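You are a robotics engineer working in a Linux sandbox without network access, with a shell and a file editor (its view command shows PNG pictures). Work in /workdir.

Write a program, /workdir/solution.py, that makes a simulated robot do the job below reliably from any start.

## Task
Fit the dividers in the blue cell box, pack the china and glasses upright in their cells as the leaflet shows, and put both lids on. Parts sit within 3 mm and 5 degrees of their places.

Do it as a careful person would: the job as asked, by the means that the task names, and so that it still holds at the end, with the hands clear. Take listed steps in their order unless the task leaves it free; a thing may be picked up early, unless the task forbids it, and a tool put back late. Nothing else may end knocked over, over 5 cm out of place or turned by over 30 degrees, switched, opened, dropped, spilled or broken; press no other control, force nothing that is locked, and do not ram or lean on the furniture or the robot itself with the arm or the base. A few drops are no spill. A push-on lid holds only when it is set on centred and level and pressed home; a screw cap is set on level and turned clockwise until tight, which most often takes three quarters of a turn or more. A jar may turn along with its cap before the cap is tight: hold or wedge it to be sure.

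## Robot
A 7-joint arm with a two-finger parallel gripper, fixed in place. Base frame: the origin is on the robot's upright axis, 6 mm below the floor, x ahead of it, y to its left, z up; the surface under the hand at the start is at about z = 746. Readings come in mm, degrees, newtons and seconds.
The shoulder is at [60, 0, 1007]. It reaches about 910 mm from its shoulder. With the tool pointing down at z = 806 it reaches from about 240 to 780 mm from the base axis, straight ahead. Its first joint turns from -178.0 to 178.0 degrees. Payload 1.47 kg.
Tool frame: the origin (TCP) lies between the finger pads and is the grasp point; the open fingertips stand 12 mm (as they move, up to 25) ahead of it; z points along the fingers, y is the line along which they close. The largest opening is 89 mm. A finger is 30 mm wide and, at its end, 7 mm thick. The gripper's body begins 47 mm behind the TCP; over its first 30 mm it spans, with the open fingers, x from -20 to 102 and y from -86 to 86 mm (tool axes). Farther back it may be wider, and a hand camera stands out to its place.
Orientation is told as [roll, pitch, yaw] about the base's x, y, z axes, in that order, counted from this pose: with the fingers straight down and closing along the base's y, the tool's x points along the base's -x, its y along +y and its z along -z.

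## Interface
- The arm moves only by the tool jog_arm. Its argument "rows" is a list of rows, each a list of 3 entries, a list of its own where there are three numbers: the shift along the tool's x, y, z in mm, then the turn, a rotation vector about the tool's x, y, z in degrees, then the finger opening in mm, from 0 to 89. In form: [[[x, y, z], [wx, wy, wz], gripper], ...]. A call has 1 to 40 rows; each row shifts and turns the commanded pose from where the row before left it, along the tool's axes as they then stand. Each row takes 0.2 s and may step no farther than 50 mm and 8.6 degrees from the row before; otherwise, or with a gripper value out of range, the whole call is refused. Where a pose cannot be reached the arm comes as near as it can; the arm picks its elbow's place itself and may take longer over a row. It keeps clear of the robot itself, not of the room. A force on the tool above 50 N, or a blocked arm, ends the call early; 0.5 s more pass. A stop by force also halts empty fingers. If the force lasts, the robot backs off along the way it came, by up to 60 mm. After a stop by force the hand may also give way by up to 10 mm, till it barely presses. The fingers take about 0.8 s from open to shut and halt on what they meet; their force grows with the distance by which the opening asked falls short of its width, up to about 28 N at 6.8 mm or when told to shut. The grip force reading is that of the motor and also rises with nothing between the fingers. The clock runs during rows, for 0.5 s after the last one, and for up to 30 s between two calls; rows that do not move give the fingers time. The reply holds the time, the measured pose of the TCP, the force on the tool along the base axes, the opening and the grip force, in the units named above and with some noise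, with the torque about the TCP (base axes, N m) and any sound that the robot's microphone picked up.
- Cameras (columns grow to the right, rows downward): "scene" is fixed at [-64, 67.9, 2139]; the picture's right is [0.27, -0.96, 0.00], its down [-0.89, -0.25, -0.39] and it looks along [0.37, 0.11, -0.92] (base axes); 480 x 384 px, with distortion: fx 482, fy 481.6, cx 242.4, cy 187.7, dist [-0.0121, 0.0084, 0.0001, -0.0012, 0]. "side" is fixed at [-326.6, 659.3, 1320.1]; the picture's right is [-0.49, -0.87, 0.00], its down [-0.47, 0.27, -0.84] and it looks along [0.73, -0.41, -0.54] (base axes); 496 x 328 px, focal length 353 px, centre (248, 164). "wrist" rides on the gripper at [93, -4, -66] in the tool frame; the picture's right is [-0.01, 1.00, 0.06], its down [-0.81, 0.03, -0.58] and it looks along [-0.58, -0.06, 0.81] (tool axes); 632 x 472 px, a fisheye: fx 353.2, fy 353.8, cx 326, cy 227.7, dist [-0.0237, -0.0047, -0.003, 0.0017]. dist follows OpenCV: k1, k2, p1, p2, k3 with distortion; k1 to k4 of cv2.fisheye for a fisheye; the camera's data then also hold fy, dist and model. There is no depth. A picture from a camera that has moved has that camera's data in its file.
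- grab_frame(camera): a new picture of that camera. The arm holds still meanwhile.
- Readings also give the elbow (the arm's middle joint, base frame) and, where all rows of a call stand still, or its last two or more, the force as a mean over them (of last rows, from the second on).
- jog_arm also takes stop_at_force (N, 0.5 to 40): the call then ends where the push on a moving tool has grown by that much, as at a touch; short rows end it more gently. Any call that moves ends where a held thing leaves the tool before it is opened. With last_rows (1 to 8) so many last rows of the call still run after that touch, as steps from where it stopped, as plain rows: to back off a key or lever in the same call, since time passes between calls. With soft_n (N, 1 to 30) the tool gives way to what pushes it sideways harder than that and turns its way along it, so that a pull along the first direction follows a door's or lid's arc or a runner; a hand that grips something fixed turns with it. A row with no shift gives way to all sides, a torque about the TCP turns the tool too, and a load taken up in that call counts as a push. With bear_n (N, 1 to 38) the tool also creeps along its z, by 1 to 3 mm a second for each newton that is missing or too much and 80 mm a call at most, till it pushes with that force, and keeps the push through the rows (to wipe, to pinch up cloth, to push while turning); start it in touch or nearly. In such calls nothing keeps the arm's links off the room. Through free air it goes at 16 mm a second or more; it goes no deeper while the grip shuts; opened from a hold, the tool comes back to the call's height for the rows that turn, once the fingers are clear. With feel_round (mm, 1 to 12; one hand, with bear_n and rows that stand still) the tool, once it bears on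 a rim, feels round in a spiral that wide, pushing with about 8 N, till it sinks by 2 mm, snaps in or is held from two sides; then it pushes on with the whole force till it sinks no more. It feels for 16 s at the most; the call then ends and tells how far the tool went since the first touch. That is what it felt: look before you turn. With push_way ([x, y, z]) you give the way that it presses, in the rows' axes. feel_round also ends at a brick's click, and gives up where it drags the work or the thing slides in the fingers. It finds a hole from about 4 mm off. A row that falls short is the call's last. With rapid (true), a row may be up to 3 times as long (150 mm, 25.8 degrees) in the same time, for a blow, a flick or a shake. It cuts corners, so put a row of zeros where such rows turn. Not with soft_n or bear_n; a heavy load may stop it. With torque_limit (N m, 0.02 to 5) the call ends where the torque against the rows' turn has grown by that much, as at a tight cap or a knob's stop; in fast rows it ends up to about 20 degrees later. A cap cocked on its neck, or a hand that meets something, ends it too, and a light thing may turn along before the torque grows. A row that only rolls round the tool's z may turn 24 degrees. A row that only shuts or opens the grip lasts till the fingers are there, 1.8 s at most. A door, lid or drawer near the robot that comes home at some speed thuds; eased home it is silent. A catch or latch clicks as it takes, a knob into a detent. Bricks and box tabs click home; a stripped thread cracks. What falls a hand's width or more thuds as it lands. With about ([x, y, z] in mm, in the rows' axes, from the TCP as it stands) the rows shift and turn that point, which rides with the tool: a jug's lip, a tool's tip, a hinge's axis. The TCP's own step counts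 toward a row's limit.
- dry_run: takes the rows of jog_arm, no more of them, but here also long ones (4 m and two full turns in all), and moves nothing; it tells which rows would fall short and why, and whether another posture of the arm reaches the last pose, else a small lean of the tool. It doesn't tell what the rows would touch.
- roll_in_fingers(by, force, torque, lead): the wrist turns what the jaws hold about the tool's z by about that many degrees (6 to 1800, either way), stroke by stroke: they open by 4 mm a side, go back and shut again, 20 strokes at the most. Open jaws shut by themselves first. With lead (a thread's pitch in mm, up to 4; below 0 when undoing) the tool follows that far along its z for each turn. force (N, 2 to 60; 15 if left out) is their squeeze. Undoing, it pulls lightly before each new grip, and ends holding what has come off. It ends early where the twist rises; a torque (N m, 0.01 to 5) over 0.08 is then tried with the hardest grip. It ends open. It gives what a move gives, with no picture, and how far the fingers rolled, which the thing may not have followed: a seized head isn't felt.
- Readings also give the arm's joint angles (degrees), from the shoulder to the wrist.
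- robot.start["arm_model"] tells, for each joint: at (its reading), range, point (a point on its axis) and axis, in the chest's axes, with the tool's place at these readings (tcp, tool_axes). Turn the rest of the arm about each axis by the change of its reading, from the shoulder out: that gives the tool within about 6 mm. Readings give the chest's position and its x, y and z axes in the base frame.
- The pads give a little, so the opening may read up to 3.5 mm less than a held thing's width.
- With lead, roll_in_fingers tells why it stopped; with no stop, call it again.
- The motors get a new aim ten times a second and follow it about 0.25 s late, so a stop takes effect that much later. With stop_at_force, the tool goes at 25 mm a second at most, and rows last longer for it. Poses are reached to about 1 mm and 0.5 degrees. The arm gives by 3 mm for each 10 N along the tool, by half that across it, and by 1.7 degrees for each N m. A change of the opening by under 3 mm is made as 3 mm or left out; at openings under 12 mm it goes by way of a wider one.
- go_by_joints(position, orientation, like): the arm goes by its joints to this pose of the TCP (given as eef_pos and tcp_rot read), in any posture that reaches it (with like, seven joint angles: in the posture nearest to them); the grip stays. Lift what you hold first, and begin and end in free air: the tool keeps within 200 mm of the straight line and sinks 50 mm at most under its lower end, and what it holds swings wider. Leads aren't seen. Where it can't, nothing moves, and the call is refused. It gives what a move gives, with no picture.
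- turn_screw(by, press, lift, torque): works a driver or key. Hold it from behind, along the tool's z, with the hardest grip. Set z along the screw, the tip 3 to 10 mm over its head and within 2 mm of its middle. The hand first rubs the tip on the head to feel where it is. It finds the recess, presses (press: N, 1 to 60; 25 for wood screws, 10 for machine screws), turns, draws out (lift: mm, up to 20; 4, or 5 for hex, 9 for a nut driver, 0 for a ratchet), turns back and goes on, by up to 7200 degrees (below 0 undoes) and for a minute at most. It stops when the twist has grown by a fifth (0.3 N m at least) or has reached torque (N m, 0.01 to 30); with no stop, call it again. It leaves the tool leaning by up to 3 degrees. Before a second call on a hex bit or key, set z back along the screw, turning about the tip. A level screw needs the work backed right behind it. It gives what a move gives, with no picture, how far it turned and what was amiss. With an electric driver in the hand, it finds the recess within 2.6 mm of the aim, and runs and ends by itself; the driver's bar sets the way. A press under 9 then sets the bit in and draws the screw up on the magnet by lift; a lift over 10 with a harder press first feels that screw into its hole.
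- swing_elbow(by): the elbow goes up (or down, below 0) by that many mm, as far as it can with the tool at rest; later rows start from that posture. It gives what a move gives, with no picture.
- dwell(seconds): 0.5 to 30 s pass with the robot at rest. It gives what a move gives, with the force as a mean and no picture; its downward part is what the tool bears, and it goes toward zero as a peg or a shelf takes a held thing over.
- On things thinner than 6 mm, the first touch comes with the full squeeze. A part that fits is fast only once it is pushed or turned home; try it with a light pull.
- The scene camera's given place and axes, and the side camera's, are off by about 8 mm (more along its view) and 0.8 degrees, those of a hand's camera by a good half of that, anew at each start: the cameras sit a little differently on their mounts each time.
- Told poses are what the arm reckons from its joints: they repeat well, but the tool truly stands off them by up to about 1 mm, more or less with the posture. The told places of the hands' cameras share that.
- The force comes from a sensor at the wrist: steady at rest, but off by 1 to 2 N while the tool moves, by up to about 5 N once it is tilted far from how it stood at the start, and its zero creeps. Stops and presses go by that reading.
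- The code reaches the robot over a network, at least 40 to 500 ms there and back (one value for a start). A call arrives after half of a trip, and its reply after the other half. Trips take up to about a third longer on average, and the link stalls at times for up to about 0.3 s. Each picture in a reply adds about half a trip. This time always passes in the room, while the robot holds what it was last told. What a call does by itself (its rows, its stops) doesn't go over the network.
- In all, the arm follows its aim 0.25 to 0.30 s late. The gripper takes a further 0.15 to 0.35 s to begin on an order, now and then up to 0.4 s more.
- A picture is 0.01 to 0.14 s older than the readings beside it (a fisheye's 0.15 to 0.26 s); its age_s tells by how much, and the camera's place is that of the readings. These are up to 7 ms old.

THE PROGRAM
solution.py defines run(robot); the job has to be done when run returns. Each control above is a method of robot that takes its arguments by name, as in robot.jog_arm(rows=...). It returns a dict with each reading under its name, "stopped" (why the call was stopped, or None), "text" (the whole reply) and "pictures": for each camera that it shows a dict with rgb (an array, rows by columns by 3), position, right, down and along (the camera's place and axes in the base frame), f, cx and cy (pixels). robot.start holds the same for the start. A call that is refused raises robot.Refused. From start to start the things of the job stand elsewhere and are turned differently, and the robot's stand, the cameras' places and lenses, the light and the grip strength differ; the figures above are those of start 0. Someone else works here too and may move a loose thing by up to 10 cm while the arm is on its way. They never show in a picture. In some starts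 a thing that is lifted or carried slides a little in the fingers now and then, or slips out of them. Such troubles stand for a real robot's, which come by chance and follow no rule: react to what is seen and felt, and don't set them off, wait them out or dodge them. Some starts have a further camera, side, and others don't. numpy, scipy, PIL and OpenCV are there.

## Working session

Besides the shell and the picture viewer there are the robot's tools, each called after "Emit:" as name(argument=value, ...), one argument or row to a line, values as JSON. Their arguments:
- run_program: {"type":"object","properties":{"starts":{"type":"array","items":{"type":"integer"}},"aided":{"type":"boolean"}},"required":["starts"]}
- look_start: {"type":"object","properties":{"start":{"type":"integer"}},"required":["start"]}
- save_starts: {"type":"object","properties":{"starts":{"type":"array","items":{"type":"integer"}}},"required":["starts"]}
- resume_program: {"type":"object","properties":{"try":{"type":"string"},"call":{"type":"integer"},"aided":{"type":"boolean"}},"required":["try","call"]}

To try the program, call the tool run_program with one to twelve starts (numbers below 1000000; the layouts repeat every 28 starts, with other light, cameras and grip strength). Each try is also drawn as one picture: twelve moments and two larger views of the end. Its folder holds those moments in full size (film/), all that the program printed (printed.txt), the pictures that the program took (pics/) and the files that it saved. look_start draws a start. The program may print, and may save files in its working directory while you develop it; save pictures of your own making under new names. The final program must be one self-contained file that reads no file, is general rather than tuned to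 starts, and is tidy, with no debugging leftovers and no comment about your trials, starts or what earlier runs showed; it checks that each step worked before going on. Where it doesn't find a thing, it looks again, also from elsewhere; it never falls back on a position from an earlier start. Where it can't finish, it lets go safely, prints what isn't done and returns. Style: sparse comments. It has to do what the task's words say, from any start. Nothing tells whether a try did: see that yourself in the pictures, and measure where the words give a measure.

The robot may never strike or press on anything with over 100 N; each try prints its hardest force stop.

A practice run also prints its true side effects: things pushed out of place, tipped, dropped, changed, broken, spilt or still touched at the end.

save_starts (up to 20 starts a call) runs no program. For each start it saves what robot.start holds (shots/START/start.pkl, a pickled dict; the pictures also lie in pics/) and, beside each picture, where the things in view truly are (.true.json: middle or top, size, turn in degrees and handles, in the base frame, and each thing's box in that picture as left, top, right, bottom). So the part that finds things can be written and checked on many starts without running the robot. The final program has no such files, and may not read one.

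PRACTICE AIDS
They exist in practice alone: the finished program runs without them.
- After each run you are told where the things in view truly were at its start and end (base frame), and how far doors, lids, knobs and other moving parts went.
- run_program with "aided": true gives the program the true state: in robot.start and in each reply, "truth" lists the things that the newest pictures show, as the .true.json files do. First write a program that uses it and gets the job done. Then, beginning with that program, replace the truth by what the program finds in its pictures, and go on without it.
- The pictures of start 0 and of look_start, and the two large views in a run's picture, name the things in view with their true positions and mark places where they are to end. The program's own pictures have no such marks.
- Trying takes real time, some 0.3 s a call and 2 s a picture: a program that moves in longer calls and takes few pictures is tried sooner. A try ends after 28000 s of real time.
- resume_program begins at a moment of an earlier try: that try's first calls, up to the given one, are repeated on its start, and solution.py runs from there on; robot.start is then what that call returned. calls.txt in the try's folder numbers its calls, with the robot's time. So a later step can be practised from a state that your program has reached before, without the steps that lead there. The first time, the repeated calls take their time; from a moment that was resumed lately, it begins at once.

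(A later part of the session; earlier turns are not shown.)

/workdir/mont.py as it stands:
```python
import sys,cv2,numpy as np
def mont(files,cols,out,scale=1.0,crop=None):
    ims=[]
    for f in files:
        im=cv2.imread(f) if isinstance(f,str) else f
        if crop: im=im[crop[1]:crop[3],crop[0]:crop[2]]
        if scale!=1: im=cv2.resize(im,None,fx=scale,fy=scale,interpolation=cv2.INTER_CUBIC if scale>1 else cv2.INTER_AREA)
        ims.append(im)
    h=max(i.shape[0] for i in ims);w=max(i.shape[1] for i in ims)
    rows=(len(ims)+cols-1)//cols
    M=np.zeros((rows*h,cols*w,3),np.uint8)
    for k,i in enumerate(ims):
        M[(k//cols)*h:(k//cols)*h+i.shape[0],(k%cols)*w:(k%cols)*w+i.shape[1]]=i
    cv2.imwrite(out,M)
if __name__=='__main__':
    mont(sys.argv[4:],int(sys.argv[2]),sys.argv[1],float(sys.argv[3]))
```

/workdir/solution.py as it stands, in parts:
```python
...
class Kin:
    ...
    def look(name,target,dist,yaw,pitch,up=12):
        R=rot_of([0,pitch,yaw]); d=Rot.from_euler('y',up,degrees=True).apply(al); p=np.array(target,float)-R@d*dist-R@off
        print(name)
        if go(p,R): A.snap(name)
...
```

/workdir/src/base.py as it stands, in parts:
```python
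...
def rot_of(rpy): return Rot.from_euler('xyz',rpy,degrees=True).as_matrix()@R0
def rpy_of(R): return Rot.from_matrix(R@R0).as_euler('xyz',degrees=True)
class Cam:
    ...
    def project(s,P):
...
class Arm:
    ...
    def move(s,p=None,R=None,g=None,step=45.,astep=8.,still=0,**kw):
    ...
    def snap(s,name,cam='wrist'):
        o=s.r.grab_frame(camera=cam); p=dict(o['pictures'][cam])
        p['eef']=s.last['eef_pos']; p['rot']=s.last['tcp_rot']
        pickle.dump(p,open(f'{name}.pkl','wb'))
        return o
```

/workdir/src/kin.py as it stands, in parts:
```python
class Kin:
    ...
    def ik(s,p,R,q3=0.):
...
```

View /workdir/v/m1.png

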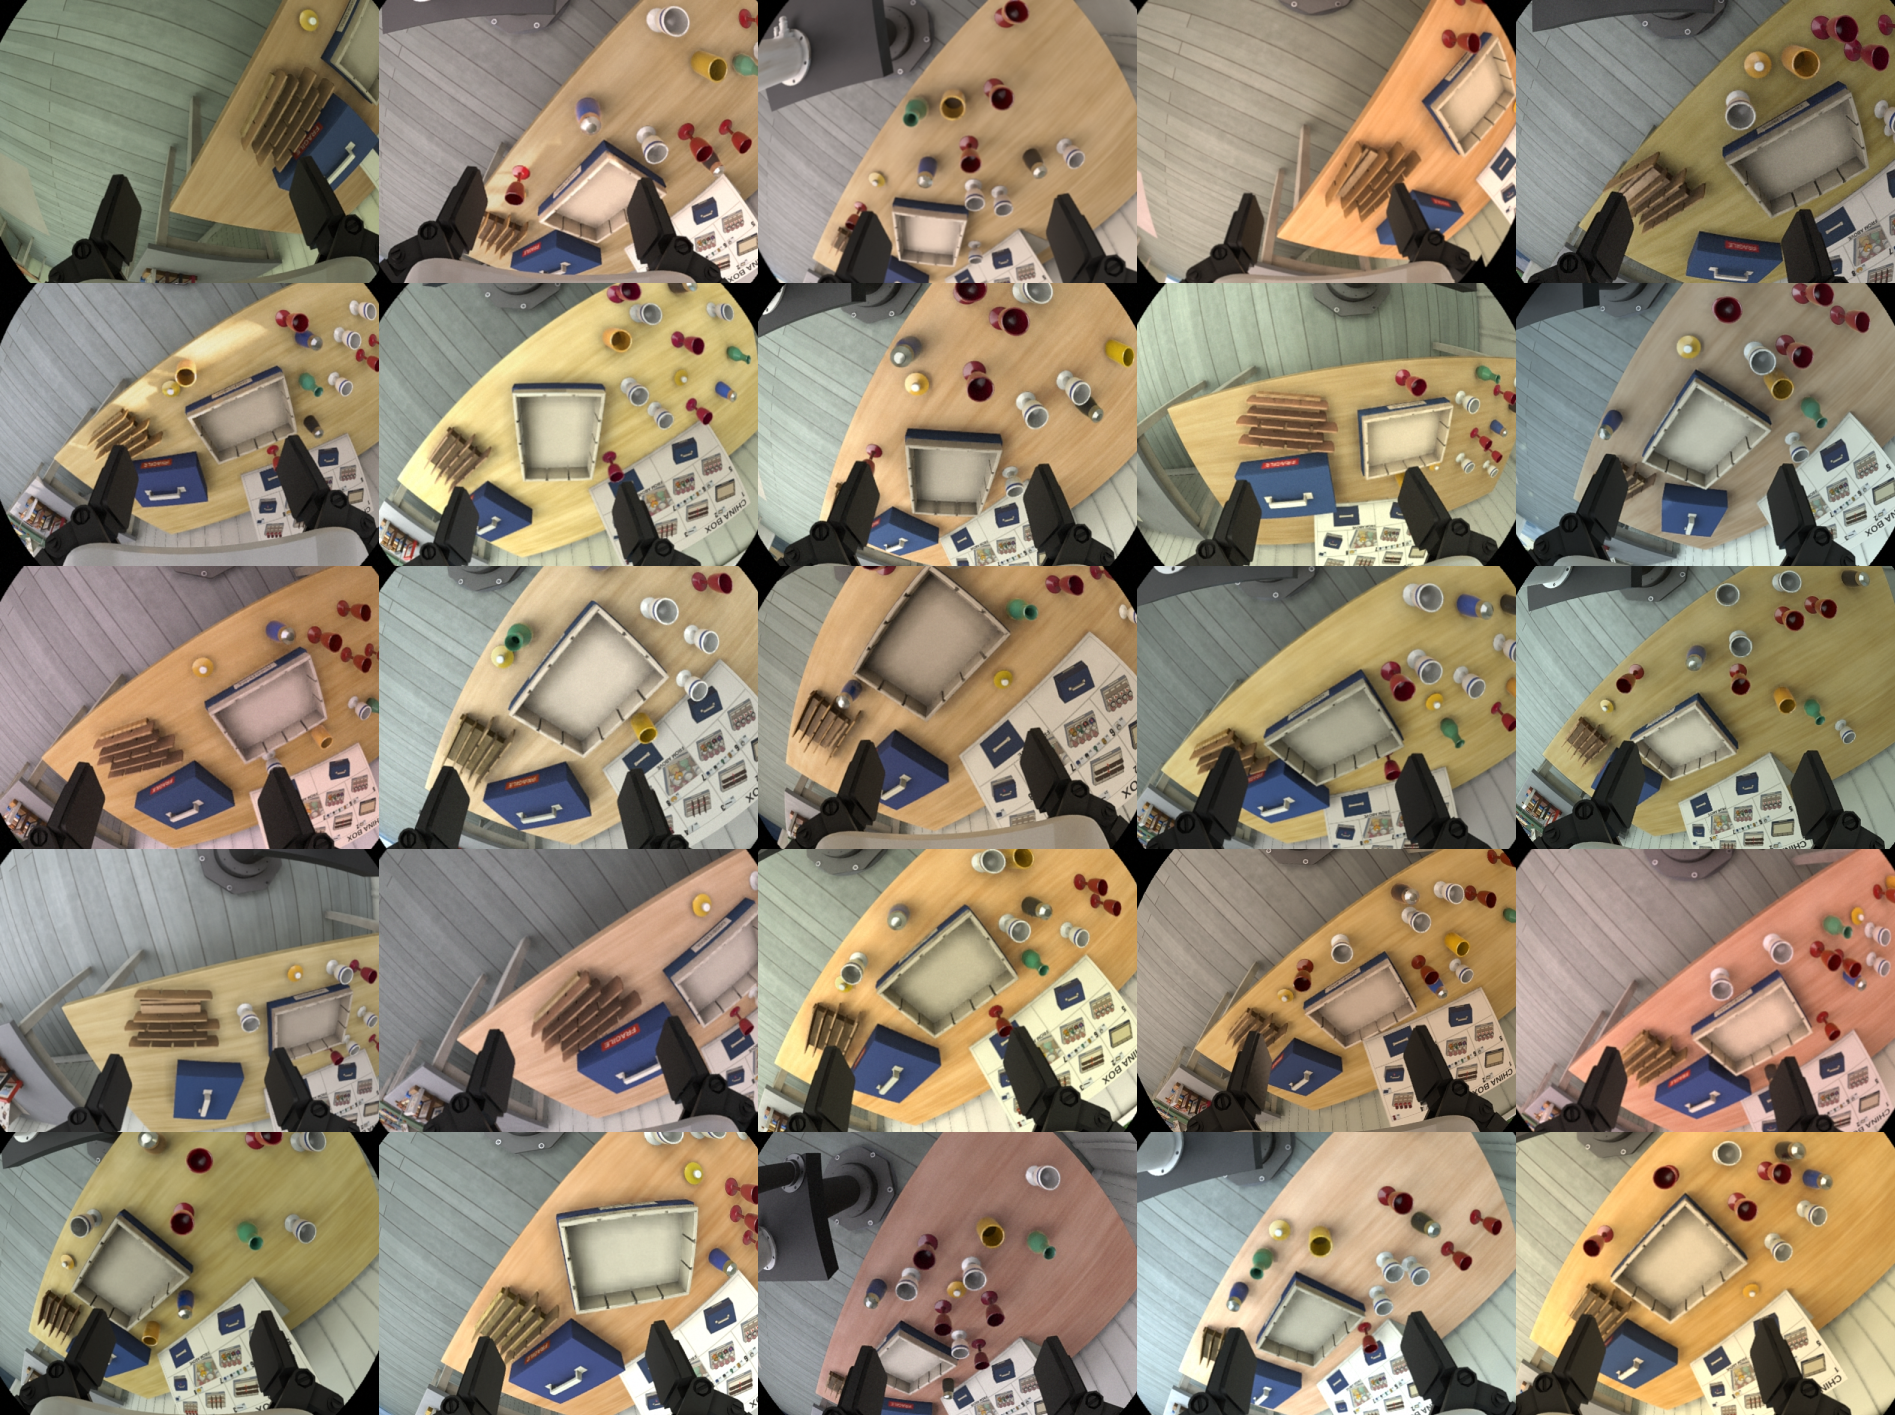

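```bash
cd /workdir; cat src/base.py src/kin.py > solution.py; cat >> solution.py <<'E'
def run(robot):
    A=Arm(robot); c=Cam(robot.start['pictures']['wrist']); K=Kin(robot.start)
    pickle.dump(robot.start,open('start.pkl','wb'))
    off=A.R.T@(c.pos-A.p)
    def sync(o):
        A.last=o; A.p=np.array(o['eef_pos']); A.R=rot_of(o['tcp_rot'])
    sc=Cam(robot.start['pictures']['scene'])
    az,r=np.meshgrid(np.radians(np.arange(-180,180,2.)),np.arange(400,900,20.))
    uv=sc.project(np.stack([60+r*np.cos(az),r*np.sin(az),740+0*r],-1)).astype(np.float32)
    im=cv2.GaussianBlur(sc.rgb,(0,0),1).astype(np.float32)+10
    w=np.log(im[...,0]/im[...,2]); w8=np.clip(w*128+64,0,255).astype(np.uint8)
    th,m=cv2.threshold(w8,0,1,cv2.THRESH_OTSU)
    m=cv2.remap(m,uv[...,0],uv[...,1],cv2.INTER_NEAREST)
    a=np.degrees(az[0])[m.sum(0)>=3]
    sync(A.move([A.p[0],A.p[1],1100]))
    for i,z in enumerate(np.linspace(a.min()+12,a.max()-12,7)):
        R=rot_of([0,19,z-90]); p=np.array([60+570*np.cos(np.radians(z)),570*np.sin(np.radians(z)),1170])-R@off
        if i==0:
            q=K.ik(p,R); sync(robot.go_by_joints(position=p.tolist(),orientation=rpy_of(R).tolist(),like=q.tolist()))
        sync(A.move(p,R,still=1)); A.snap(f's{i}')
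        if i in(0,6): print(p.round(),A.p,A.last['joint angles'])
E
```

```text
(no output)
```

Emit:
run_program(
  starts=[56,57,58,59],
)

```text
start 56: the program ran to its end; ended at 20 s after 16 calls; force stops 0; side effects: none; picture: runs/006_start56/film.png
truly, at the start (base frame, mm): long divider middle [715.0, 5.0, 767.0], turned 147.0 degrees; long divider middle [676.0, -48.0, 773.0], turned 150.0 degrees; short divider middle [688.0, -26.0, 773.0], turned 150.0 degrees; short divider middle [664.0, -69.0, 773.0], turned 150.0 degrees; short divider middle [651.0, -91.0, 773.0], turned 150.0 degrees; cordial glass middle [65.0, 391.0, 783.0], turned 171.0 degrees; cordial glass middle [412.0, 535.0, 783.0], turned 15.0 degrees; cordial glass middle [465.0, 450.0, 783.0], turned -88.0 degrees; cordial glass middle [119.0, 371.0, 783.0], turned 140.0 degrees; egg cup middle [275.0, 514.0, 776.0], turned 153.0 degrees; egg cup middle [369.0, 157.0, 776.0], turned 105.0 degrees; egg cup middle [222.0, 436.0, 776.0], turned -40.0 degrees; egg cup middle [306.0, 651.0, 776.0], turned 26.0 degrees; salt shaker middle [66.0, 524.0, 781.0], turned -124.0 degrees; pepper shaker middle [357.0, 371.0, 781.0], turned -38.0 degrees; posy vase middle [256.0, 254.0, 784.0], turned -122.0 degrees
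truly, at the end (base frame, mm): long divider middle [715.0, 5.0, 767.0], turned 147.0 degrees; long divider middle [676.0, -48.0, 773.0], turned 150.0 degrees; short divider middle [688.0, -26.0, 773.0], turned 150.0 degrees; short divider middle [664.0, -69.0, 773.0], turned 150.0 degrees; short divider middle [651.0, -91.0, 773.0], turned 150.0 degrees; cordial glass middle [65.0, 391.0, 783.0], turned 171.0 degrees; cordial glass middle [412.0, 535.0, 783.0], turned 15.0 degrees; cordial glass middle [465.0, 450.0, 783.0], turned -88.0 degrees; cordial glass middle [119.0, 371.0, 783.0], turned 140.0 degrees; egg cup middle [275.0, 514.0, 776.0], turned 153.0 degrees; egg cup middle [369.0, 157.0, 776.0], turned 105.0 degrees; egg cup middle [222.0, 436.0, 776.0], turned -40.0 degrees; egg cup middle [306.0, 651.0, 776.0], turned 26.0 degrees; salt shaker middle [66.0, 524.0, 781.0], turned -124.0 degrees; pepper shaker middle [357.0, 371.0, 781.0], turned -38.0 degrees; posy vase middle [256.0, 254.0, 784.0], turned -122.0 degrees
[ 620. -139. 1086.] [ 619.7 -137.7 1085.9] [-21.3, 24.9, -0.7, 65.6, 18.7, 94.0, -103.5]
[  79.  577. 1086.] [  78.4  576.5 1085.5] [53.5, 29.8, 41.4, 65.8, -0.2, 92.1, -92.9]

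start 57: the program ran to its end; ended at 20 s after 16 calls; force stops 0; side effects: none; picture: runs/006_start57/film.png
truly, at the start (base frame, mm): long divider middle [624.0, 155.0, 760.0], turned 154.0 degrees; long divider middle [602.0, 109.0, 760.0], turned 154.0 degrees; short divider middle [613.0, 132.0, 760.0], turned 154.0 degrees; short divider middle [591.0, 86.0, 760.0], turned 154.0 degrees; short divider middle [580.0, 64.0, 760.0], turned 154.0 degrees; cordial glass middle [-40.0, 478.0, 770.0], turned -102.0 degrees; cordial glass middle [194.0, 573.0, 770.0], turned -117.0 degrees; cordial glass middle [553.0, 415.0, 770.0], turned -40.0 degrees; cordial glass middle [216.0, 308.0, 770.0], turned 33.0 degrees; egg cup middle [332.0, 587.0, 763.0], turned 31.0 degrees; egg cup middle [-18.0, 660.0, 763.0], turned -15.0 degrees; egg cup middle [431.0, 480.0, 763.0], turned 58.0 degrees; egg cup middle [261.0, 434.0, 763.0], turned 166.0 degrees; salt shaker middle [85.0, 462.0, 768.0], turned -123.0 degrees; pepper shaker middle [145.0, 675.0, 768.0], turned 169.0 degrees; posy vase middle [124.0, 366.0, 770.0], turned 13.0 degrees
truly, at the end (base frame, mm): long divider middle [624.0, 155.0, 760.0], turned 154.0 degrees; long divider middle [602.0, 109.0, 760.0], turned 154.0 degrees; short divider middle [613.0, 132.0, 760.0], turned 154.0 degrees; short divider middle [591.0, 86.0, 760.0], turned 154.0 degrees; short divider middle [580.0, 64.0, 760.0], turned 154.0 degrees; cordial glass middle [-40.0, 478.0, 770.0], turned -102.0 degrees; cordial glass middle [194.0, 573.0, 770.0], turned -117.0 degrees; cordial glass middle [553.0, 415.0, 770.0], turned -40.0 degrees; cordial glass middle [216.0, 308.0, 770.0],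 turned 33.0 degrees; egg cup middle [332.0, 587.0, 763.0], turned 31.0 degrees; egg cup middle [-18.0, 660.0, 763.0], turned -15.0 degrees; egg cup middle [431.0, 480.0, 763.0], turned 58.0 degrees; egg cup middle [261.0, 434.0, 763.0], turned 166.0 degrees; salt shaker middle [85.0, 462.0, 768.0], turned -123.0 degrees; pepper shaker middle [145.0, 675.0, 768.0], turned 169.0 degrees; posy vase middle [124.0, 366.0, 770.0], turned 13.0 degrees
[ 628.  -23. 1082.] [ 628.6  -22.  1082.3] [-10.5, 23.1, 0.4, 68.9, 18.2, 92.8, -104.1]
[ -36.  560. 1082.] [ -35.9  560.3 1082.1] [63.2, 27.3, 41.6, 70.0, 1.4, 90.4, -94.3]

start 58: the program ran to its end; ended at 20 s after 16 calls; force stops 0; side effects: none; picture: runs/006_start58/film.png
truly, at the start (base frame, mm): long divider middle [745.0, 113.0, 763.0], turned 152.0 degrees; long divider middle [720.0, 67.0, 763.0], turned 152.0 degrees; short divider middle [733.0, 90.0, 763.0], turned 152.0 degrees; short divider middle [708.0, 44.0, 763.0], turned 152.0 degrees; short divider middle [696.0, 21.0, 763.0], turned 152.0 degrees; cordial glass middle [473.0, 161.0, 774.0], turned -109.0 degrees; cordial glass middle [85.0, 569.0, 774.0], turned 81.0 degrees; cordial glass middle [322.0, 602.0, 774.0], turned -19.0 degrees; cordial glass middle [344.0, 494.0, 774.0], turned 92.0 degrees; egg cup middle [592.0, 494.0, 767.0], turned -50.0 degrees; egg cup middle [149.0, 379.0, 767.0], turned 41.0 degrees; egg cup middle [359.0, 405.0, 767.0], turned 11.0 degrees; egg cup middle [133.0, 631.0, 767.0], turned -19.0 degrees; salt shaker middle [314.0, 284.0, 772.0], turned -19.0 degrees; pepper shaker middle [394.0, 573.0, 772.0], turned -168.0 degrees; posy vase middle [177.0, 571.0, 775.0], turned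 -171.0 degrees
truly, at the end (base frame, mm): long divider middle [745.0, 113.0, 763.0], turned 152.0 degrees; long divider middle [720.0, 67.0, 763.0], turned 152.0 degrees; short divider middle [733.0, 90.0, 763.0], turned 152.0 degrees; short divider middle [708.0, 44.0, 763.0], turned 152.0 degrees; short divider middle [696.0, 21.0, 763.0], turned 152.0 degrees; cordial glass middle [473.0, 161.0, 774.0], turned -109.0 degrees; cordial glass middle [85.0, 569.0, 774.0], turned 81.0 degrees; cordial glass middle [322.0, 602.0, 774.0], turned -19.0 degrees; cordial glass middle [344.0, 494.0, 774.0], turned 92.0 degrees; egg cup middle [592.0, 494.0, 767.0], turned -50.0 degrees; egg cup middle [149.0, 379.0, 767.0], turned 41.0 degrees; egg cup middle [359.0, 405.0, 767.0], turned 11.0 degrees; egg cup middle [133.0, 631.0, 767.0], turned -19.0 degrees; salt shaker middle [314.0, 284.0, 772.0], turned -19.0 degrees; pepper shaker middle [394.0, 573.0, 772.0], turned -168.0 degrees; posy vase middle [177.0, 571.0, 775.0], turned -171.0 degrees
[ 635.  -47. 1080.] [ 635.1  -47.1 1079.4] [-12.9, 25.2, 0.5, 66.2, 18.2, 93.4, -104.1]
[  67.  577. 1080.] [  66.8  576.9 1079.7] [55.3, 29.6, 40.1, 66.7, 0.5, 91.4, -94.2]

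start 59: the program ran to its end; ended at 17 s after 16 calls; force stops 0; side effects: none; picture: runs/006_start59/film.png
truly, at the start (base frame, mm): long divider middle [690.0, -51.0, 762.0], turned 135.0 degrees; long divider middle [654.0, -86.0, 762.0], turned -45.0 degrees; short divider middle [672.0, -68.0, 762.0], turned 135.0 degrees; short divider middle [636.0, -104.0, 762.0], turned 135.0 degrees; short divider middle [619.0, -121.0, 762.0], turned 135.0 degrees; cordial glass middle [318.0, 354.0, 772.0], turned 123.0 degrees; cordial glass middle [83.0, 440.0, 772.0], turned -79.0 degrees; cordial glass middle [474.0, 49.0, 772.0], turned -173.0 degrees; cordial glass middle [211.0, 410.0, 772.0], turned -93.0 degrees; egg cup middle [423.0, 355.0, 766.0], turned 140.0 degrees; egg cup middle [653.0, 344.0, 766.0], turned 159.0 degrees; egg cup middle [345.0, 564.0, 766.0], turned 133.0 degrees; egg cup middle [450.0, 415.0, 766.0], turned -152.0 degrees; salt shaker middle [354.0, 266.0, 770.0], turned -39.0 degrees; pepper shaker middle [361.0, 484.0, 770.0], turned -174.0 degrees; posy vase middle [228.0, 270.0, 773.0], turned 5.0 degrees
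truly, at the end (base frame, mm): long divider middle [690.0, -51.0, 762.0], turned 135.0 degrees; long divider middle [654.0, -86.0, 762.0], turned -45.0 degrees; short divider middle [672.0, -68.0, 762.0], turned 135.0 degrees; short divider middle [636.0, -104.0, 762.0], turned 135.0 degrees; short divider middle [619.0, -121.0, 762.0], turned 135.0 degrees; cordial glass middle [318.0, 354.0, 772.0], turned 123.0 degrees; cordial glass middle [83.0, 440.0, 772.0], turned -79.0 degrees; cordial glass middle [474.0, 49.0, 772.0], turned -173.0 degrees; cordial glass middle [211.0, 410.0, 772.0], turned -93.0 degrees; egg cup middle [423.0, 355.0, 766.0], turned 140.0 degrees; egg cup middle [653.0, 344.0, 766.0], turned 159.0 degrees; egg cup middle [345.0, 564.0, 766.0], turned 133.0 degrees; egg cup middle [450.0, 415.0, 766.0], turned -152.0 degrees; salt shaker middle [354.0, 266.0, 770.0], turned -39.0 degrees; pepper shaker middle [361.0, 484.0, 770.0], turned -174.0 degrees; posy vase middle [228.0, 270.0, 773.0], turned 5.0 degrees
[ 603. -177. 1086.] [ 601.8 -177.2 1086.3] [-25.9, 23.3, -0.3, 67.9, 18.6, 93.4, -103.8]
[ 199.  554. 1086.] [ 199.1  553.9 1085.9] [41.6, 27.5, 39.2, 68.2, 1.9, 91.2, -94.2]
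```

```bash
ls /workdir/runs
```

```text
002_start1
004_start0
005_start0
006_start56
006_start57
006_start58
006_start59
```

```bash
cd /workdir; sed -i '/if i in(0,6): print/d' solution.py; python3 mont.py v/m1.png 4 0.75 $(ls runs/006_start58/pics/*wrist.png) $(ls runs/006_start57/pics/*wrist.png)
```

```text
(no output)
```

View /workdir/v/m1.png

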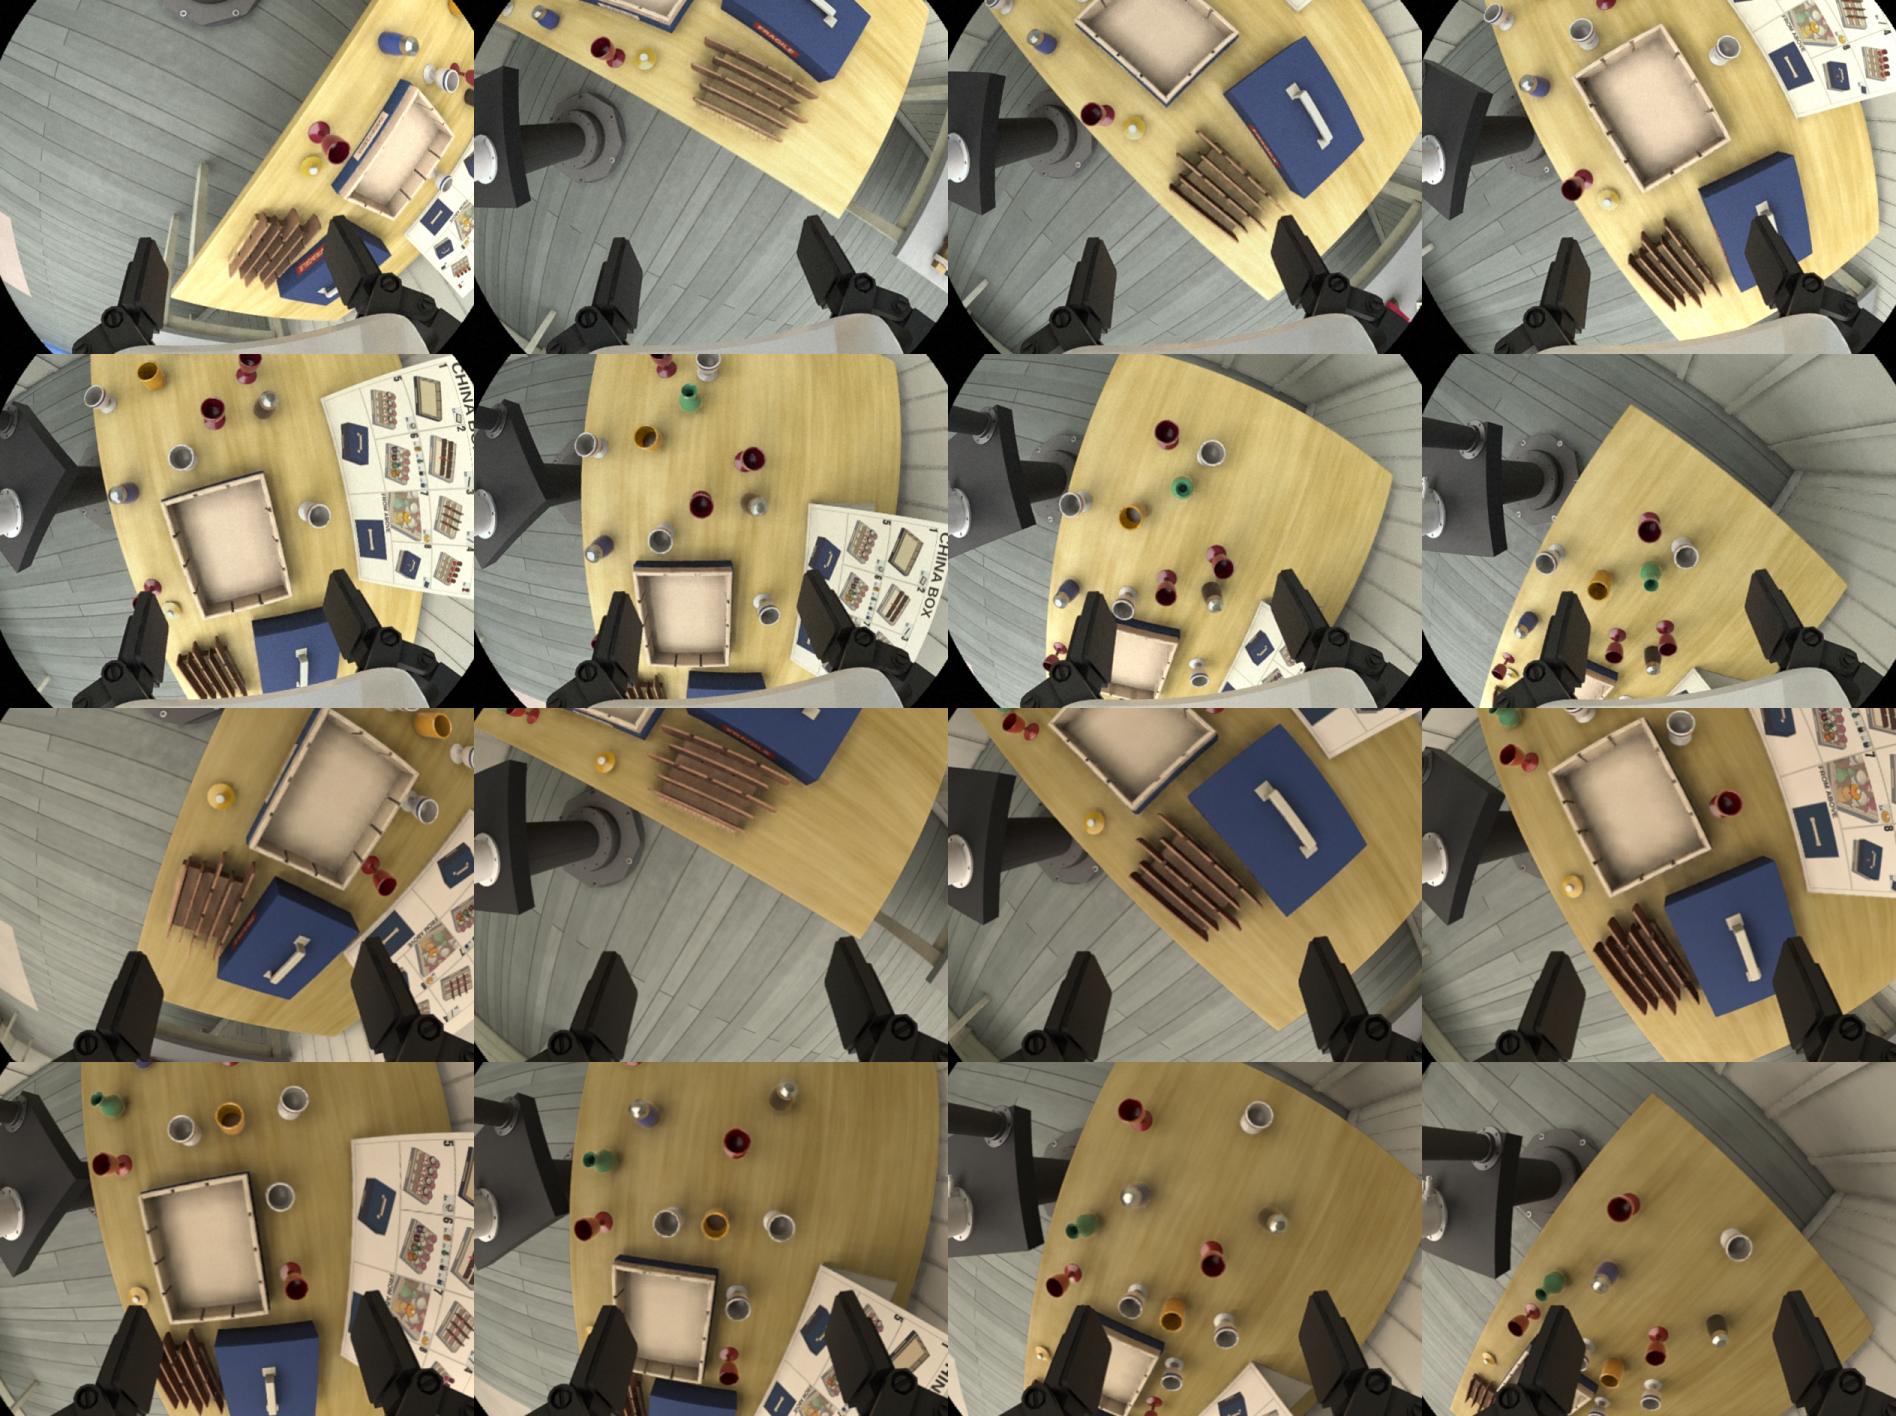

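```bash
cd /workdir; mkdir -p parts; cat > parts/00_head.py <<'E'
"""Packs the china box: dividers, glasses, egg cups, cruets, pot lid, box lid."""
from dataclasses import dataclass

import cv2
import numpy as np
from scipy import ndimage
from scipy.spatial.transform import Rotation

UP = np.array([0.0, 0.0, 1.0])
HAND_DOWN = np.diag([-1.0, 1.0, -1.0])


# ---------------------------------------------------------------- geometry

def turn(vector):
    return Rotation.from_rotvec(np.array(vector, float), degrees=True).as_matrix()


def turn_of(matrix):
    return Rotation.from_matrix(matrix).as_rotvec(degrees=True)


def yawed(angle):
    c, s = np.cos(np.radians(angle)), np.sin(np.radians(angle))
    return np.array([[c, -s, 0.0], [s, c, 0.0], [0.0, 0.0, 1.0]])


def heading(angle):
    return yawed(angle)[:, 0]


def bearing(vector):
    return float(np.degrees(np.arctan2(vector[1], vector[0])))


def wrap(angle, period=360.0):
    return (angle + period / 2) % period - period / 2


def norm(vectors):
    return np.linalg.norm(vectors, axis=-1)


def unit(vectors):
    return vectors / (norm(vectors)[..., None] + 1e-12)


def at_height(point, z):
    return np.array([point[0], point[1], z], float)


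def apart(a, b):
    return float(np.hypot(a[0] - b[0], a[1] - b[1]))


def hand_axes(yaw, pitch=0.0):
    """The camera looks along yaw; a positive pitch swings the fingers toward its side."""
    return yawed(yaw) @ turn([0, pitch, 0]) @ HAND_DOWN


@dataclass
class Pose:
    p: np.ndarray
    R: np.ndarray

    def __call__(self, points):
        return np.asarray(points, float) @ self.R.T + self.p

    def __matmul__(self, other):
        return Pose(self(other.p), self.R @ other.R)

    def local(self, points):
        return (np.asarray(points, float) - self.p) @ self.R

    def inverse(self):
        return Pose(-self.p @ self.R, self.R.T)

    def shifted(self, by):
        return Pose(self.p + by, self.R)

    def nudged(self, step):
        return self @ Pose(np.asarray(step[:3], float), turn(step[3:6]))

    @property
    def yaw(self):
        return bearing(self.R[:, 0])

    @property
    def tilt(self):
        return float(np.degrees(np.arccos(np.clip(self.R[2, 2], -1, 1))))


E
cat > parts/10_view.py <<'E'
# ---------------------------------------------------------------- pictures

class View:
    """A picture with its camera. mount is the shared correction of the told camera pose."""

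    def __init__(self, picture, mount=None, hand=None, gap=89.0):
        self.rgb = np.ascontiguousarray(picture["rgb"]).astype(np.float32)
        axes = np.array([picture[k] for k in ("right", "down", "along")], float).T
        self.told = Pose(np.array(picture["position"], float), turn(turn_of(axes)))
        self.focal = np.array([picture["f"], picture.get("fy", picture["f"])], float)
        self.centre = np.array([picture["cx"], picture["cy"]], float)
        self.fisheye = picture.get("model") == "fisheye"
        self.dist = np.array(picture.get("dist", np.zeros(5)), float)
        self.hand = hand
        self.remount(np.zeros(6) if mount is None else mount)
        red, green, blue = np.moveaxis(cv2.GaussianBlur(self.rgb, (0, 0), 0.7), -1, 0)
        self.tones = np.dstack([(red + green + blue) / 3, 1.5 * (red - green),
                                1.2 * ((red + green) / 2 - blue)])
        self.clear = np.ones(self.rgb.shape[:2], np.float32)
        self.clear[[0, 1, -2, -1]] = 0
        self.clear[:, [0, 1, -2, -1]] = 0
        if hand is not None:
            self._mask_gripper(gap)

    def remount(self, mount):
        self.pose = self.told.nudged(mount)

    def _mask_gripper(self, gap):
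        black = (cv2.blur(self.rgb.max(axis=2), (3, 3)) < 9).astype(np.uint8)
        _, labels = cv2.connectedComponents(black)
        corners = [k for k in labels[[0, 0, -1, -1], [0, -1, 0, -1]] if k]
        self.clear[cv2.dilate(np.isin(labels, corners).astype(np.uint8), np.ones((13, 13))) > 0] = 0
        for low, high in finger_blocks(gap) + [(np.array([-40, -60, -90]), np.array([30, 60, -45]))]:
            self.hide(self.hand(block_points(low - 1.5, high + 1.5, 12)))

    def hide(self, points):
        hull = cv2.convexHull(self.project(points).round().astype(np.int32))
        cv2.fillConvexPoly(self.clear, hull, 0.0)

    def project(self, points):
        x, y, z = np.moveaxis(self.pose.local(points), -1, 0)
        k = self.dist
        if self.fisheye:
            r = np.hypot(x, y) + 1e-9
            t = np.arctan2(r, z)
            t2 = t * t
            gain = t * (1 + t2 * (k[0] + t2 * (k[1] + t2 * (k[2] + t2 * k[3])))) / r
        else:
            z = np.maximum(z, 1.0)
            r2 = np.minimum((x * x + y * y) / (z * z), 2.0)
            gain = (1 + r2 * (k[0] + r2 * k[1])) / z
        return np.stack([x * gain, y * gain], -1) * self.focal + self.centre

    def sees(self, points):
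        return sample(self.clear, self.project(points)) > 0.99


def sample(image, pixels):
    flat = np.asarray(pixels, np.float32).reshape(-1, 2)
    padded = np.concatenate([flat, np.zeros((1024 - len(flat) % 1024, 2), np.float32)])
    values = cv2.remap(image, padded.reshape(-1, 1024, 2), None, cv2.INTER_LINEAR)
    return values.reshape(len(padded), -1)[:len(flat)].reshape(np.shape(pixels)[:-1] + image.shape[2:])


def block_points(low, high, step):
    axes = [np.linspace(a, b, int(np.ceil((b - a) / step)) + 1) for a, b in zip(low, high)]
    return np.stack(np.meshgrid(*axes), -1).reshape(-1, 3)


def tip_reach(gap):
    return float(np.interp(gap, [0, 12, 30, 50, 70, 89], [25, 25, 24, 22, 18, 12]))


def finger_blocks(gap):
    """The fingers as boxes in the tool frame: tip, shank and linkage on either side."""
    tip, inner = tip_reach(gap), gap / 2
    blocks = []
    for half_width, near, far, back, front in ((16, inner, inner + 7, tip - 20, tip),
                                               (16, inner, inner + 11, tip - 38, tip - 20),
                                               (19, inner, inner + 26, tip - 58, tip - 38),
                                               (19, 0, inner / 2 + 62, -90, tip - 58)):
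        blocks.append((np.array([-half_width, near, back]), np.array([half_width, far, front])))
        blocks.append((np.array([-half_width, -far, back]), np.array([half_width, -near, front])))
    return blocks


# ---------------------------------------------------------------- fitting outlines

STEP, FALLING, RISING, DARK_LINE = range(4)


@dataclass
class Edges:
    """Points on an outline, with the way along it, the way across it and the look expected."""
    points: np.ndarray
    along: np.ndarray
    across: np.ndarray
    look: np.ndarray

    def __getitem__(self, keep):
        return Edges(self.points[keep], self.along[keep], self.across[keep], self.look[keep])

    def __len__(self):
        return len(self.points)


def join(edges):
    return Edges(*[np.concatenate([getattr(e, name) for e in edges])
                   for name in ("points", "along", "across", "look")])


def line(a, b, across, look=STEP, step=4.0):
    a, b = np.array(a, float), np.array(b, float)
    n = max(2, int(norm(b - a) / step) + 1)
    return Edges(np.linspace(a, b, n), np.tile(unit(b - a), (n, 1)),
                 np.tile(np.array(across, float), (n, 1)), np.full(n, look))


def trace(view, edges, pose, scale, reach):
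    """Looks across each model point for its edge: pixels, normals, strengths, and which are in view."""
    points = pose(edges.points * scale)
    pixels = view.project(points)
    along = unit(view.project(points + edges.along @ pose.R.T) - pixels)
    normals = along[:, ::-1] * [1, -1]
    side = np.sum((view.project(points + edges.across @ pose.R.T) - pixels) * normals, -1)
    normals *= np.where(side < 0, -1, 1)[:, None]
    offsets = np.arange(-reach - 4, reach + 4.1, 0.5)
    grid = pixels[:, None] + offsets[:, None] * normals[:, None]
    profile = sum(sample(view.tones, grid + k * along[:, None]) for k in (-1.5, 0, 1.5)) / 3
    slope = profile[:, 10:-6] - profile[:, 6:-10]
    grey = profile[..., 0]
    valley = np.minimum(grey[:, 16:], grey[:, :-16]) - (grey[:, 6:-10] + grey[:, 8:-8] + grey[:, 10:-6]) / 3
    size = norm(slope)
    response = np.choose(edges.look[:, None], [size, size * (slope[..., 0] < 0), size * (slope[..., 0] > 0),
                                               np.maximum(valley, 0)])
    clear = sample(view.clear, grid[:, 8:-8]) > 0.99
    response = response * clear / (grey.mean(1, keepdims=True) + 25)
    offsets = offsets[8:-8]
    peaks = np.zeros_like(response)
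    inner = response[:, 1:-1]
    peaks[:, 1:-1] = inner * ((inner >= response[:, 2:]) & (inner >= response[:, :-2])
                              & clear[:, 2:] & clear[:, :-2])
    best = np.argmax(np.sqrt(peaks) * np.exp(-0.5 * (offsets / reach) ** 2), 1).clip(1, len(offsets) - 2)
    rows = np.arange(len(best))
    before, top, after = (response[rows, best + k] for k in (-1, 0, 1))
    shift = offsets[best] + np.clip(0.25 * (after - before) / (2 * top - before - after + 1e-9), -0.25, 0.25)
    strength = np.clip((peaks[rows, best] - 0.015) / 0.06, 0, 1)
    visible = clear[:, len(offsets) // 2]
    return pixels + shift[:, None] * normals, normals, strength * visible, visible


E
cat > build.sh <<'E'
#!/bin/bash
cd /workdir; cat parts/*.py > ${1:-lib.py}
E
chmod +x build.sh; ./build.sh
cat > dv.py <<'E'
import sys,pickle,glob,json,time; sys.path.insert(0,'/workdir')
from lib import *
from mont import mont
np.set_printoptions(precision=2,suppress=True,linewidth=200)
def ld(f): return pickle.load(open(f,'rb'))
def up(a,k): return cv2.resize(a,None,fx=k,fy=k,interpolation=cv2.INTER_CUBIC)
def rot_of(rpy): return Rotation.from_euler('xyz',rpy,degrees=True).as_matrix()@HAND_DOWN
def view(f,mount=None,gap=89):
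    p=ld(f); v=View(p,mount,Pose(np.array(p['eef']),rot_of(p['rot'])),p.get('gap',gap)); v.name=f.split('/')[-1]; return v
def bgr(v): return np.ascontiguousarray(v.rgb[...,::-1]).astype(np.uint8)
def dots(im,uv,k,col=(0,255,0),r=1):
    for u in np.asarray(uv).reshape(-1,2): cv2.circle(im,(int(round((u[0]+.5)*k-.5)),int(round((u[1]+.5)*k-.5))),r,col,-1)
def ortho(v,pose,xr,yr,res):
    X,Y=np.meshgrid(np.arange(xr[0],xr[1],res),np.arange(yr[1],yr[0],-res))
    uv=v.project(pose(np.stack([X,Y,0*X],-1))).astype(np.float32)
    return cv2.remap(bgr(v),uv,None,cv2.INTER_CUBIC)
def grid(im,xr,yr,res,st=10):
    o=im.copy()
    for x in range(int(np.ceil(xr[0]/st))*st,int(xr[1]),st):
        c=int(round((x-xr[0])/res)); cv2.line(o,(c,0),(c,im.shape[0]),(255,255,0),1)
    for y in range(int(np.ceil(yr[0]/st))*st,int(yr[1]),st):
        c=int(round((yr[1]-y)/res)); cv2.line(o,(0,c),(im.shape[1],c),(255,255,0),1)
    o=cv2.addWeighted(o,.35,im,.65,0)
    for x in range(int(np.ceil(xr[0]/st))*st,int(xr[1]),st): cv2.putText(o,str(x),(int((x-xr[0])/res)+1,12),0,.4,(0,0,255),1)
    for y in range(int(np.ceil(yr[0]/st))*st,int(yr[1]),st): cv2.putText(o,str(y),(1,int((yr[1]-y)/res)-2),0,.4,(0,0,255),1)
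    return o
def rays(v,uv):
    n=(np.asarray(uv,float)-v.centre)/v.focal; r=norm(n)+1e-12; t=r.copy(); k=v.dist
    for _ in range(8):
        t2=t*t; t=r/(1+t2*(k[0]+t2*(k[1]+t2*(k[2]+t2*k[3]))))
    return np.concatenate([n*(np.sin(t)/r)[...,None],np.cos(t)[...,None]],-1)@v.pose.R.T
E
cat > t1.py <<'E'
from dv import *
from scipy.optimize import least_squares
V=[view(f'runs/005_start0/b{i}.pkl') for i in range(10)]
def model(g):
    a,b,ia,ib,dz,P=g; E=[];tag=[]
    for s in(-1,1):
        E+=[line([-a+8,s*b,0],[a-8,s*b,0],[0,s,0],step=(2*a-16)/50.5),line([s*a,-b+8,0],[s*a,b-8,0],[s,0,0],step=(2*b-16)/40.5)];tag+=[(0,0,s),(0,s,0)]
        E+=[line([-ia+8,s*ib,dz],[ia-8,s*ib,dz],[0,s,0],RISING,step=(2*ia-16)/50.5),line([s*ia,-ib+8,dz],[s*ia,ib-8,dz],[s,0,0],RISING,step=(2*ib-16)/40.5)];tag+=[(1,0,s),(1,s,0)]
        for k in(-1,0,1): E.append(line([k*P,s*ib,-10],[k*P,s*ib,-36],[1,0,0],DARK_LINE));tag.append((2,0,s))
        for k in(-.5,.5): E.append(line([s*ia,k*P,-10],[s*ia,k*P,-36],[0,1,0],DARK_LINE));tag.append((2,s,0))
    return join(E),np.concatenate([np.tile(t,(len(e),1)) for e,t in zip(E,tag)])
x=np.r_[477,246,796,-21,np.zeros(6),114,87,107,80,-1,54.]
def un(x): return Pose(x[:3],yawed(x[3])),x[4:10],x[10:]
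for reach in(16,12,8,5,3,3,2):
    pose,m,g=un(x); E,tag=model(g); D=[]
    for v in V:
        v.remount(m); px,n,w,vis=trace(v,E,pose,1,reach)
        c=unit(pose.local(v.pose.p)-E.points); out=(c[:,:2]*tag[:,1:]).sum(1)
        w=w*np.choose(tag[:,0],[out<-.1,out<-.1,out<-.3])
        D.append((px,n,w))
    def res(x):
        pose,m,g=un(x); E,_=model(g); r=[]
        for v,(px,n,w) in zip(V,D):
            v.remount(m); r.append(((v.project(pose(E.points))-px)*n).sum(1)*w)
        return np.concatenate(r)
    o=least_squares(res,x,loss='cauchy',f_scale=reach/5,x_scale='jac',diff_step=None); x=o.x; r=o.fun
    print(reach,x,np.median(abs(r[r!=0])))
R=r.reshape(len(V),-1)
for i,rr in enumerate(R): print(i,[ (round(float(np.median(rr[(tag==t).all(1)&(rr!=0)])),2) if ((tag==t).all(1)&(rr!=0)).sum()>4 else None) for t in np.unique(tag,axis=0)])
pickle.dump(x,open('v/x0.pkl','wb'))
E
python3 t1.py
```

```text
16 [483.25 253.08 792.5  -23.5   -0.58   1.42  -4.17  -0.15   0.04   0.08 113.04  86.89 105.54  80.06  -0.39  53.82] 0.8451211573675346
12 [484.13 253.83 792.43 -23.82  -0.9    2.12  -4.5   -0.04   0.04   0.14 113.06  86.09 105.49  79.29  -0.78  53.82] 0.3232001581978883
8 [484.23 254.04 792.29 -23.81  -0.68   2.44  -4.62   0.02  -0.01   0.12 113.26  86.27 105.66  78.97  -0.89  53.91] 0.24308312077062402
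5 [484.26 254.1  792.22 -23.78  -0.69   2.51  -4.64   0.03  -0.     0.09 113.33  86.34 105.71  78.86  -0.95  53.93] 0.22962125055973526
3 [484.26 254.1  792.26 -23.78  -0.7    2.55  -4.67   0.04   0.     0.09 113.35  86.35 105.72  78.85  -0.97  53.93] 0.2195791822785416
3 [484.26 254.1  792.26 -23.78  -0.7    2.55  -4.67   0.04   0.     0.09 113.35  86.35 105.72  78.85  -0.97  53.94] 0.2212705037913114
2 [484.25 254.1  792.28 -23.78  -0.72   2.57  -4.7    0.04   0.     0.09 113.37  86.35 105.74  78.85  -0.99  53.94] 0.21806017033764355
0 [0.17, -0.15, 0.38, -0.09, 0.06, -0.52, -0.23, -0.14, -0.38, None, -0.01, -0.33]
1 [-0.13, -0.38, 0.18, 0.07, -0.34, -0.06, 0.01, 0.15, -0.1, None, 0.49, -0.25]
2 [0.08, -0.03, 0.1, None, 0.14, 0.25, -0.21, None, -0.33, None, -0.14, None]
3 [0.25, 0.04, None, -0.3, -0.02, -0.01, None, -0.27, -0.03, 0.09, None, -0.02]
4 [None, -0.35, 0.14, 0.02, None, 0.1, -0.12, -0.32, None, None, -0.08, 0.14]
5 [None, 0.41, 0.12, -0.23, None, 0.66, -0.37, 0.19, None, 0.12, 0.08, None]
6 [0.07, -0.17, -0.46, None, -0.33, 0.28, -0.8, None, None, -0.56, 0.21, None]
7 [0.47, None, 0.07, -0.04, 0.09, None, 0.14, -0.0, -0.19, None, -0.3, -0.33]
8 [-0.3, None, -0.09, None, -0.07, None, 0.19, None, 0.05, None, 0.1, None]
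9 [-0.02, None, -0.34, 0.48, -0.21, None, 0.26, 0.37, 0.21, None, 0.07, -0.41]
```

```bash
cd /workdir; cat > t2.py <<'E'
from dv import *
x=ld('v/x0.pkl'); m=x[4:10]; B=Pose(np.r_[x[:2],746.],yawed(x[3]))
def V(n): return view(f'runs/005_start0/{n}.pkl',m)
vert=turn([90,0,0])
def o(n,pose,xr,yr,res=.125): return grid(ortho(V(n),pose,xr,yr,res),xr,yr,res)
ims=[o('b9',B@Pose(np.array([0,-90.5,0]),vert),(-125,-5),(-5,55)),
o('b3',B@Pose(np.array([0,-79,0]),vert),(-110,10),(-5,55)),
o('b6',B@Pose(np.array([0,0,46.3]),yawed(90)),(-100,20),(65,125)),
o('b5',B@Pose(np.array([0,0,46.3]),yawed(-90)),(-100,20),(65,125))]
D=Pose(np.array([651,-91,752.]),yawed(-30))
ims.append(o('d1',D@Pose(np.array([0,-2,0]),vert),(-20,100),(-10,50)))
D=Pose(np.array([676,-48,752.]),yawed(-30))
ims.append(o('d0',D@Pose(np.array([0,-2,0]),vert),(0,120),(-10,50)))
ims.append(o('p1',D@Pose(np.array([0,-2,0]),vert),(-120,0),(-10,50)))
ims.append(o('d2',D@Pose(np.array([0,0,42]),np.eye(3)),(-20,100),(-30,30)))
mont(ims,2,'v/m1.png')
E
python3 t2.py
```

```text
(no output)
```

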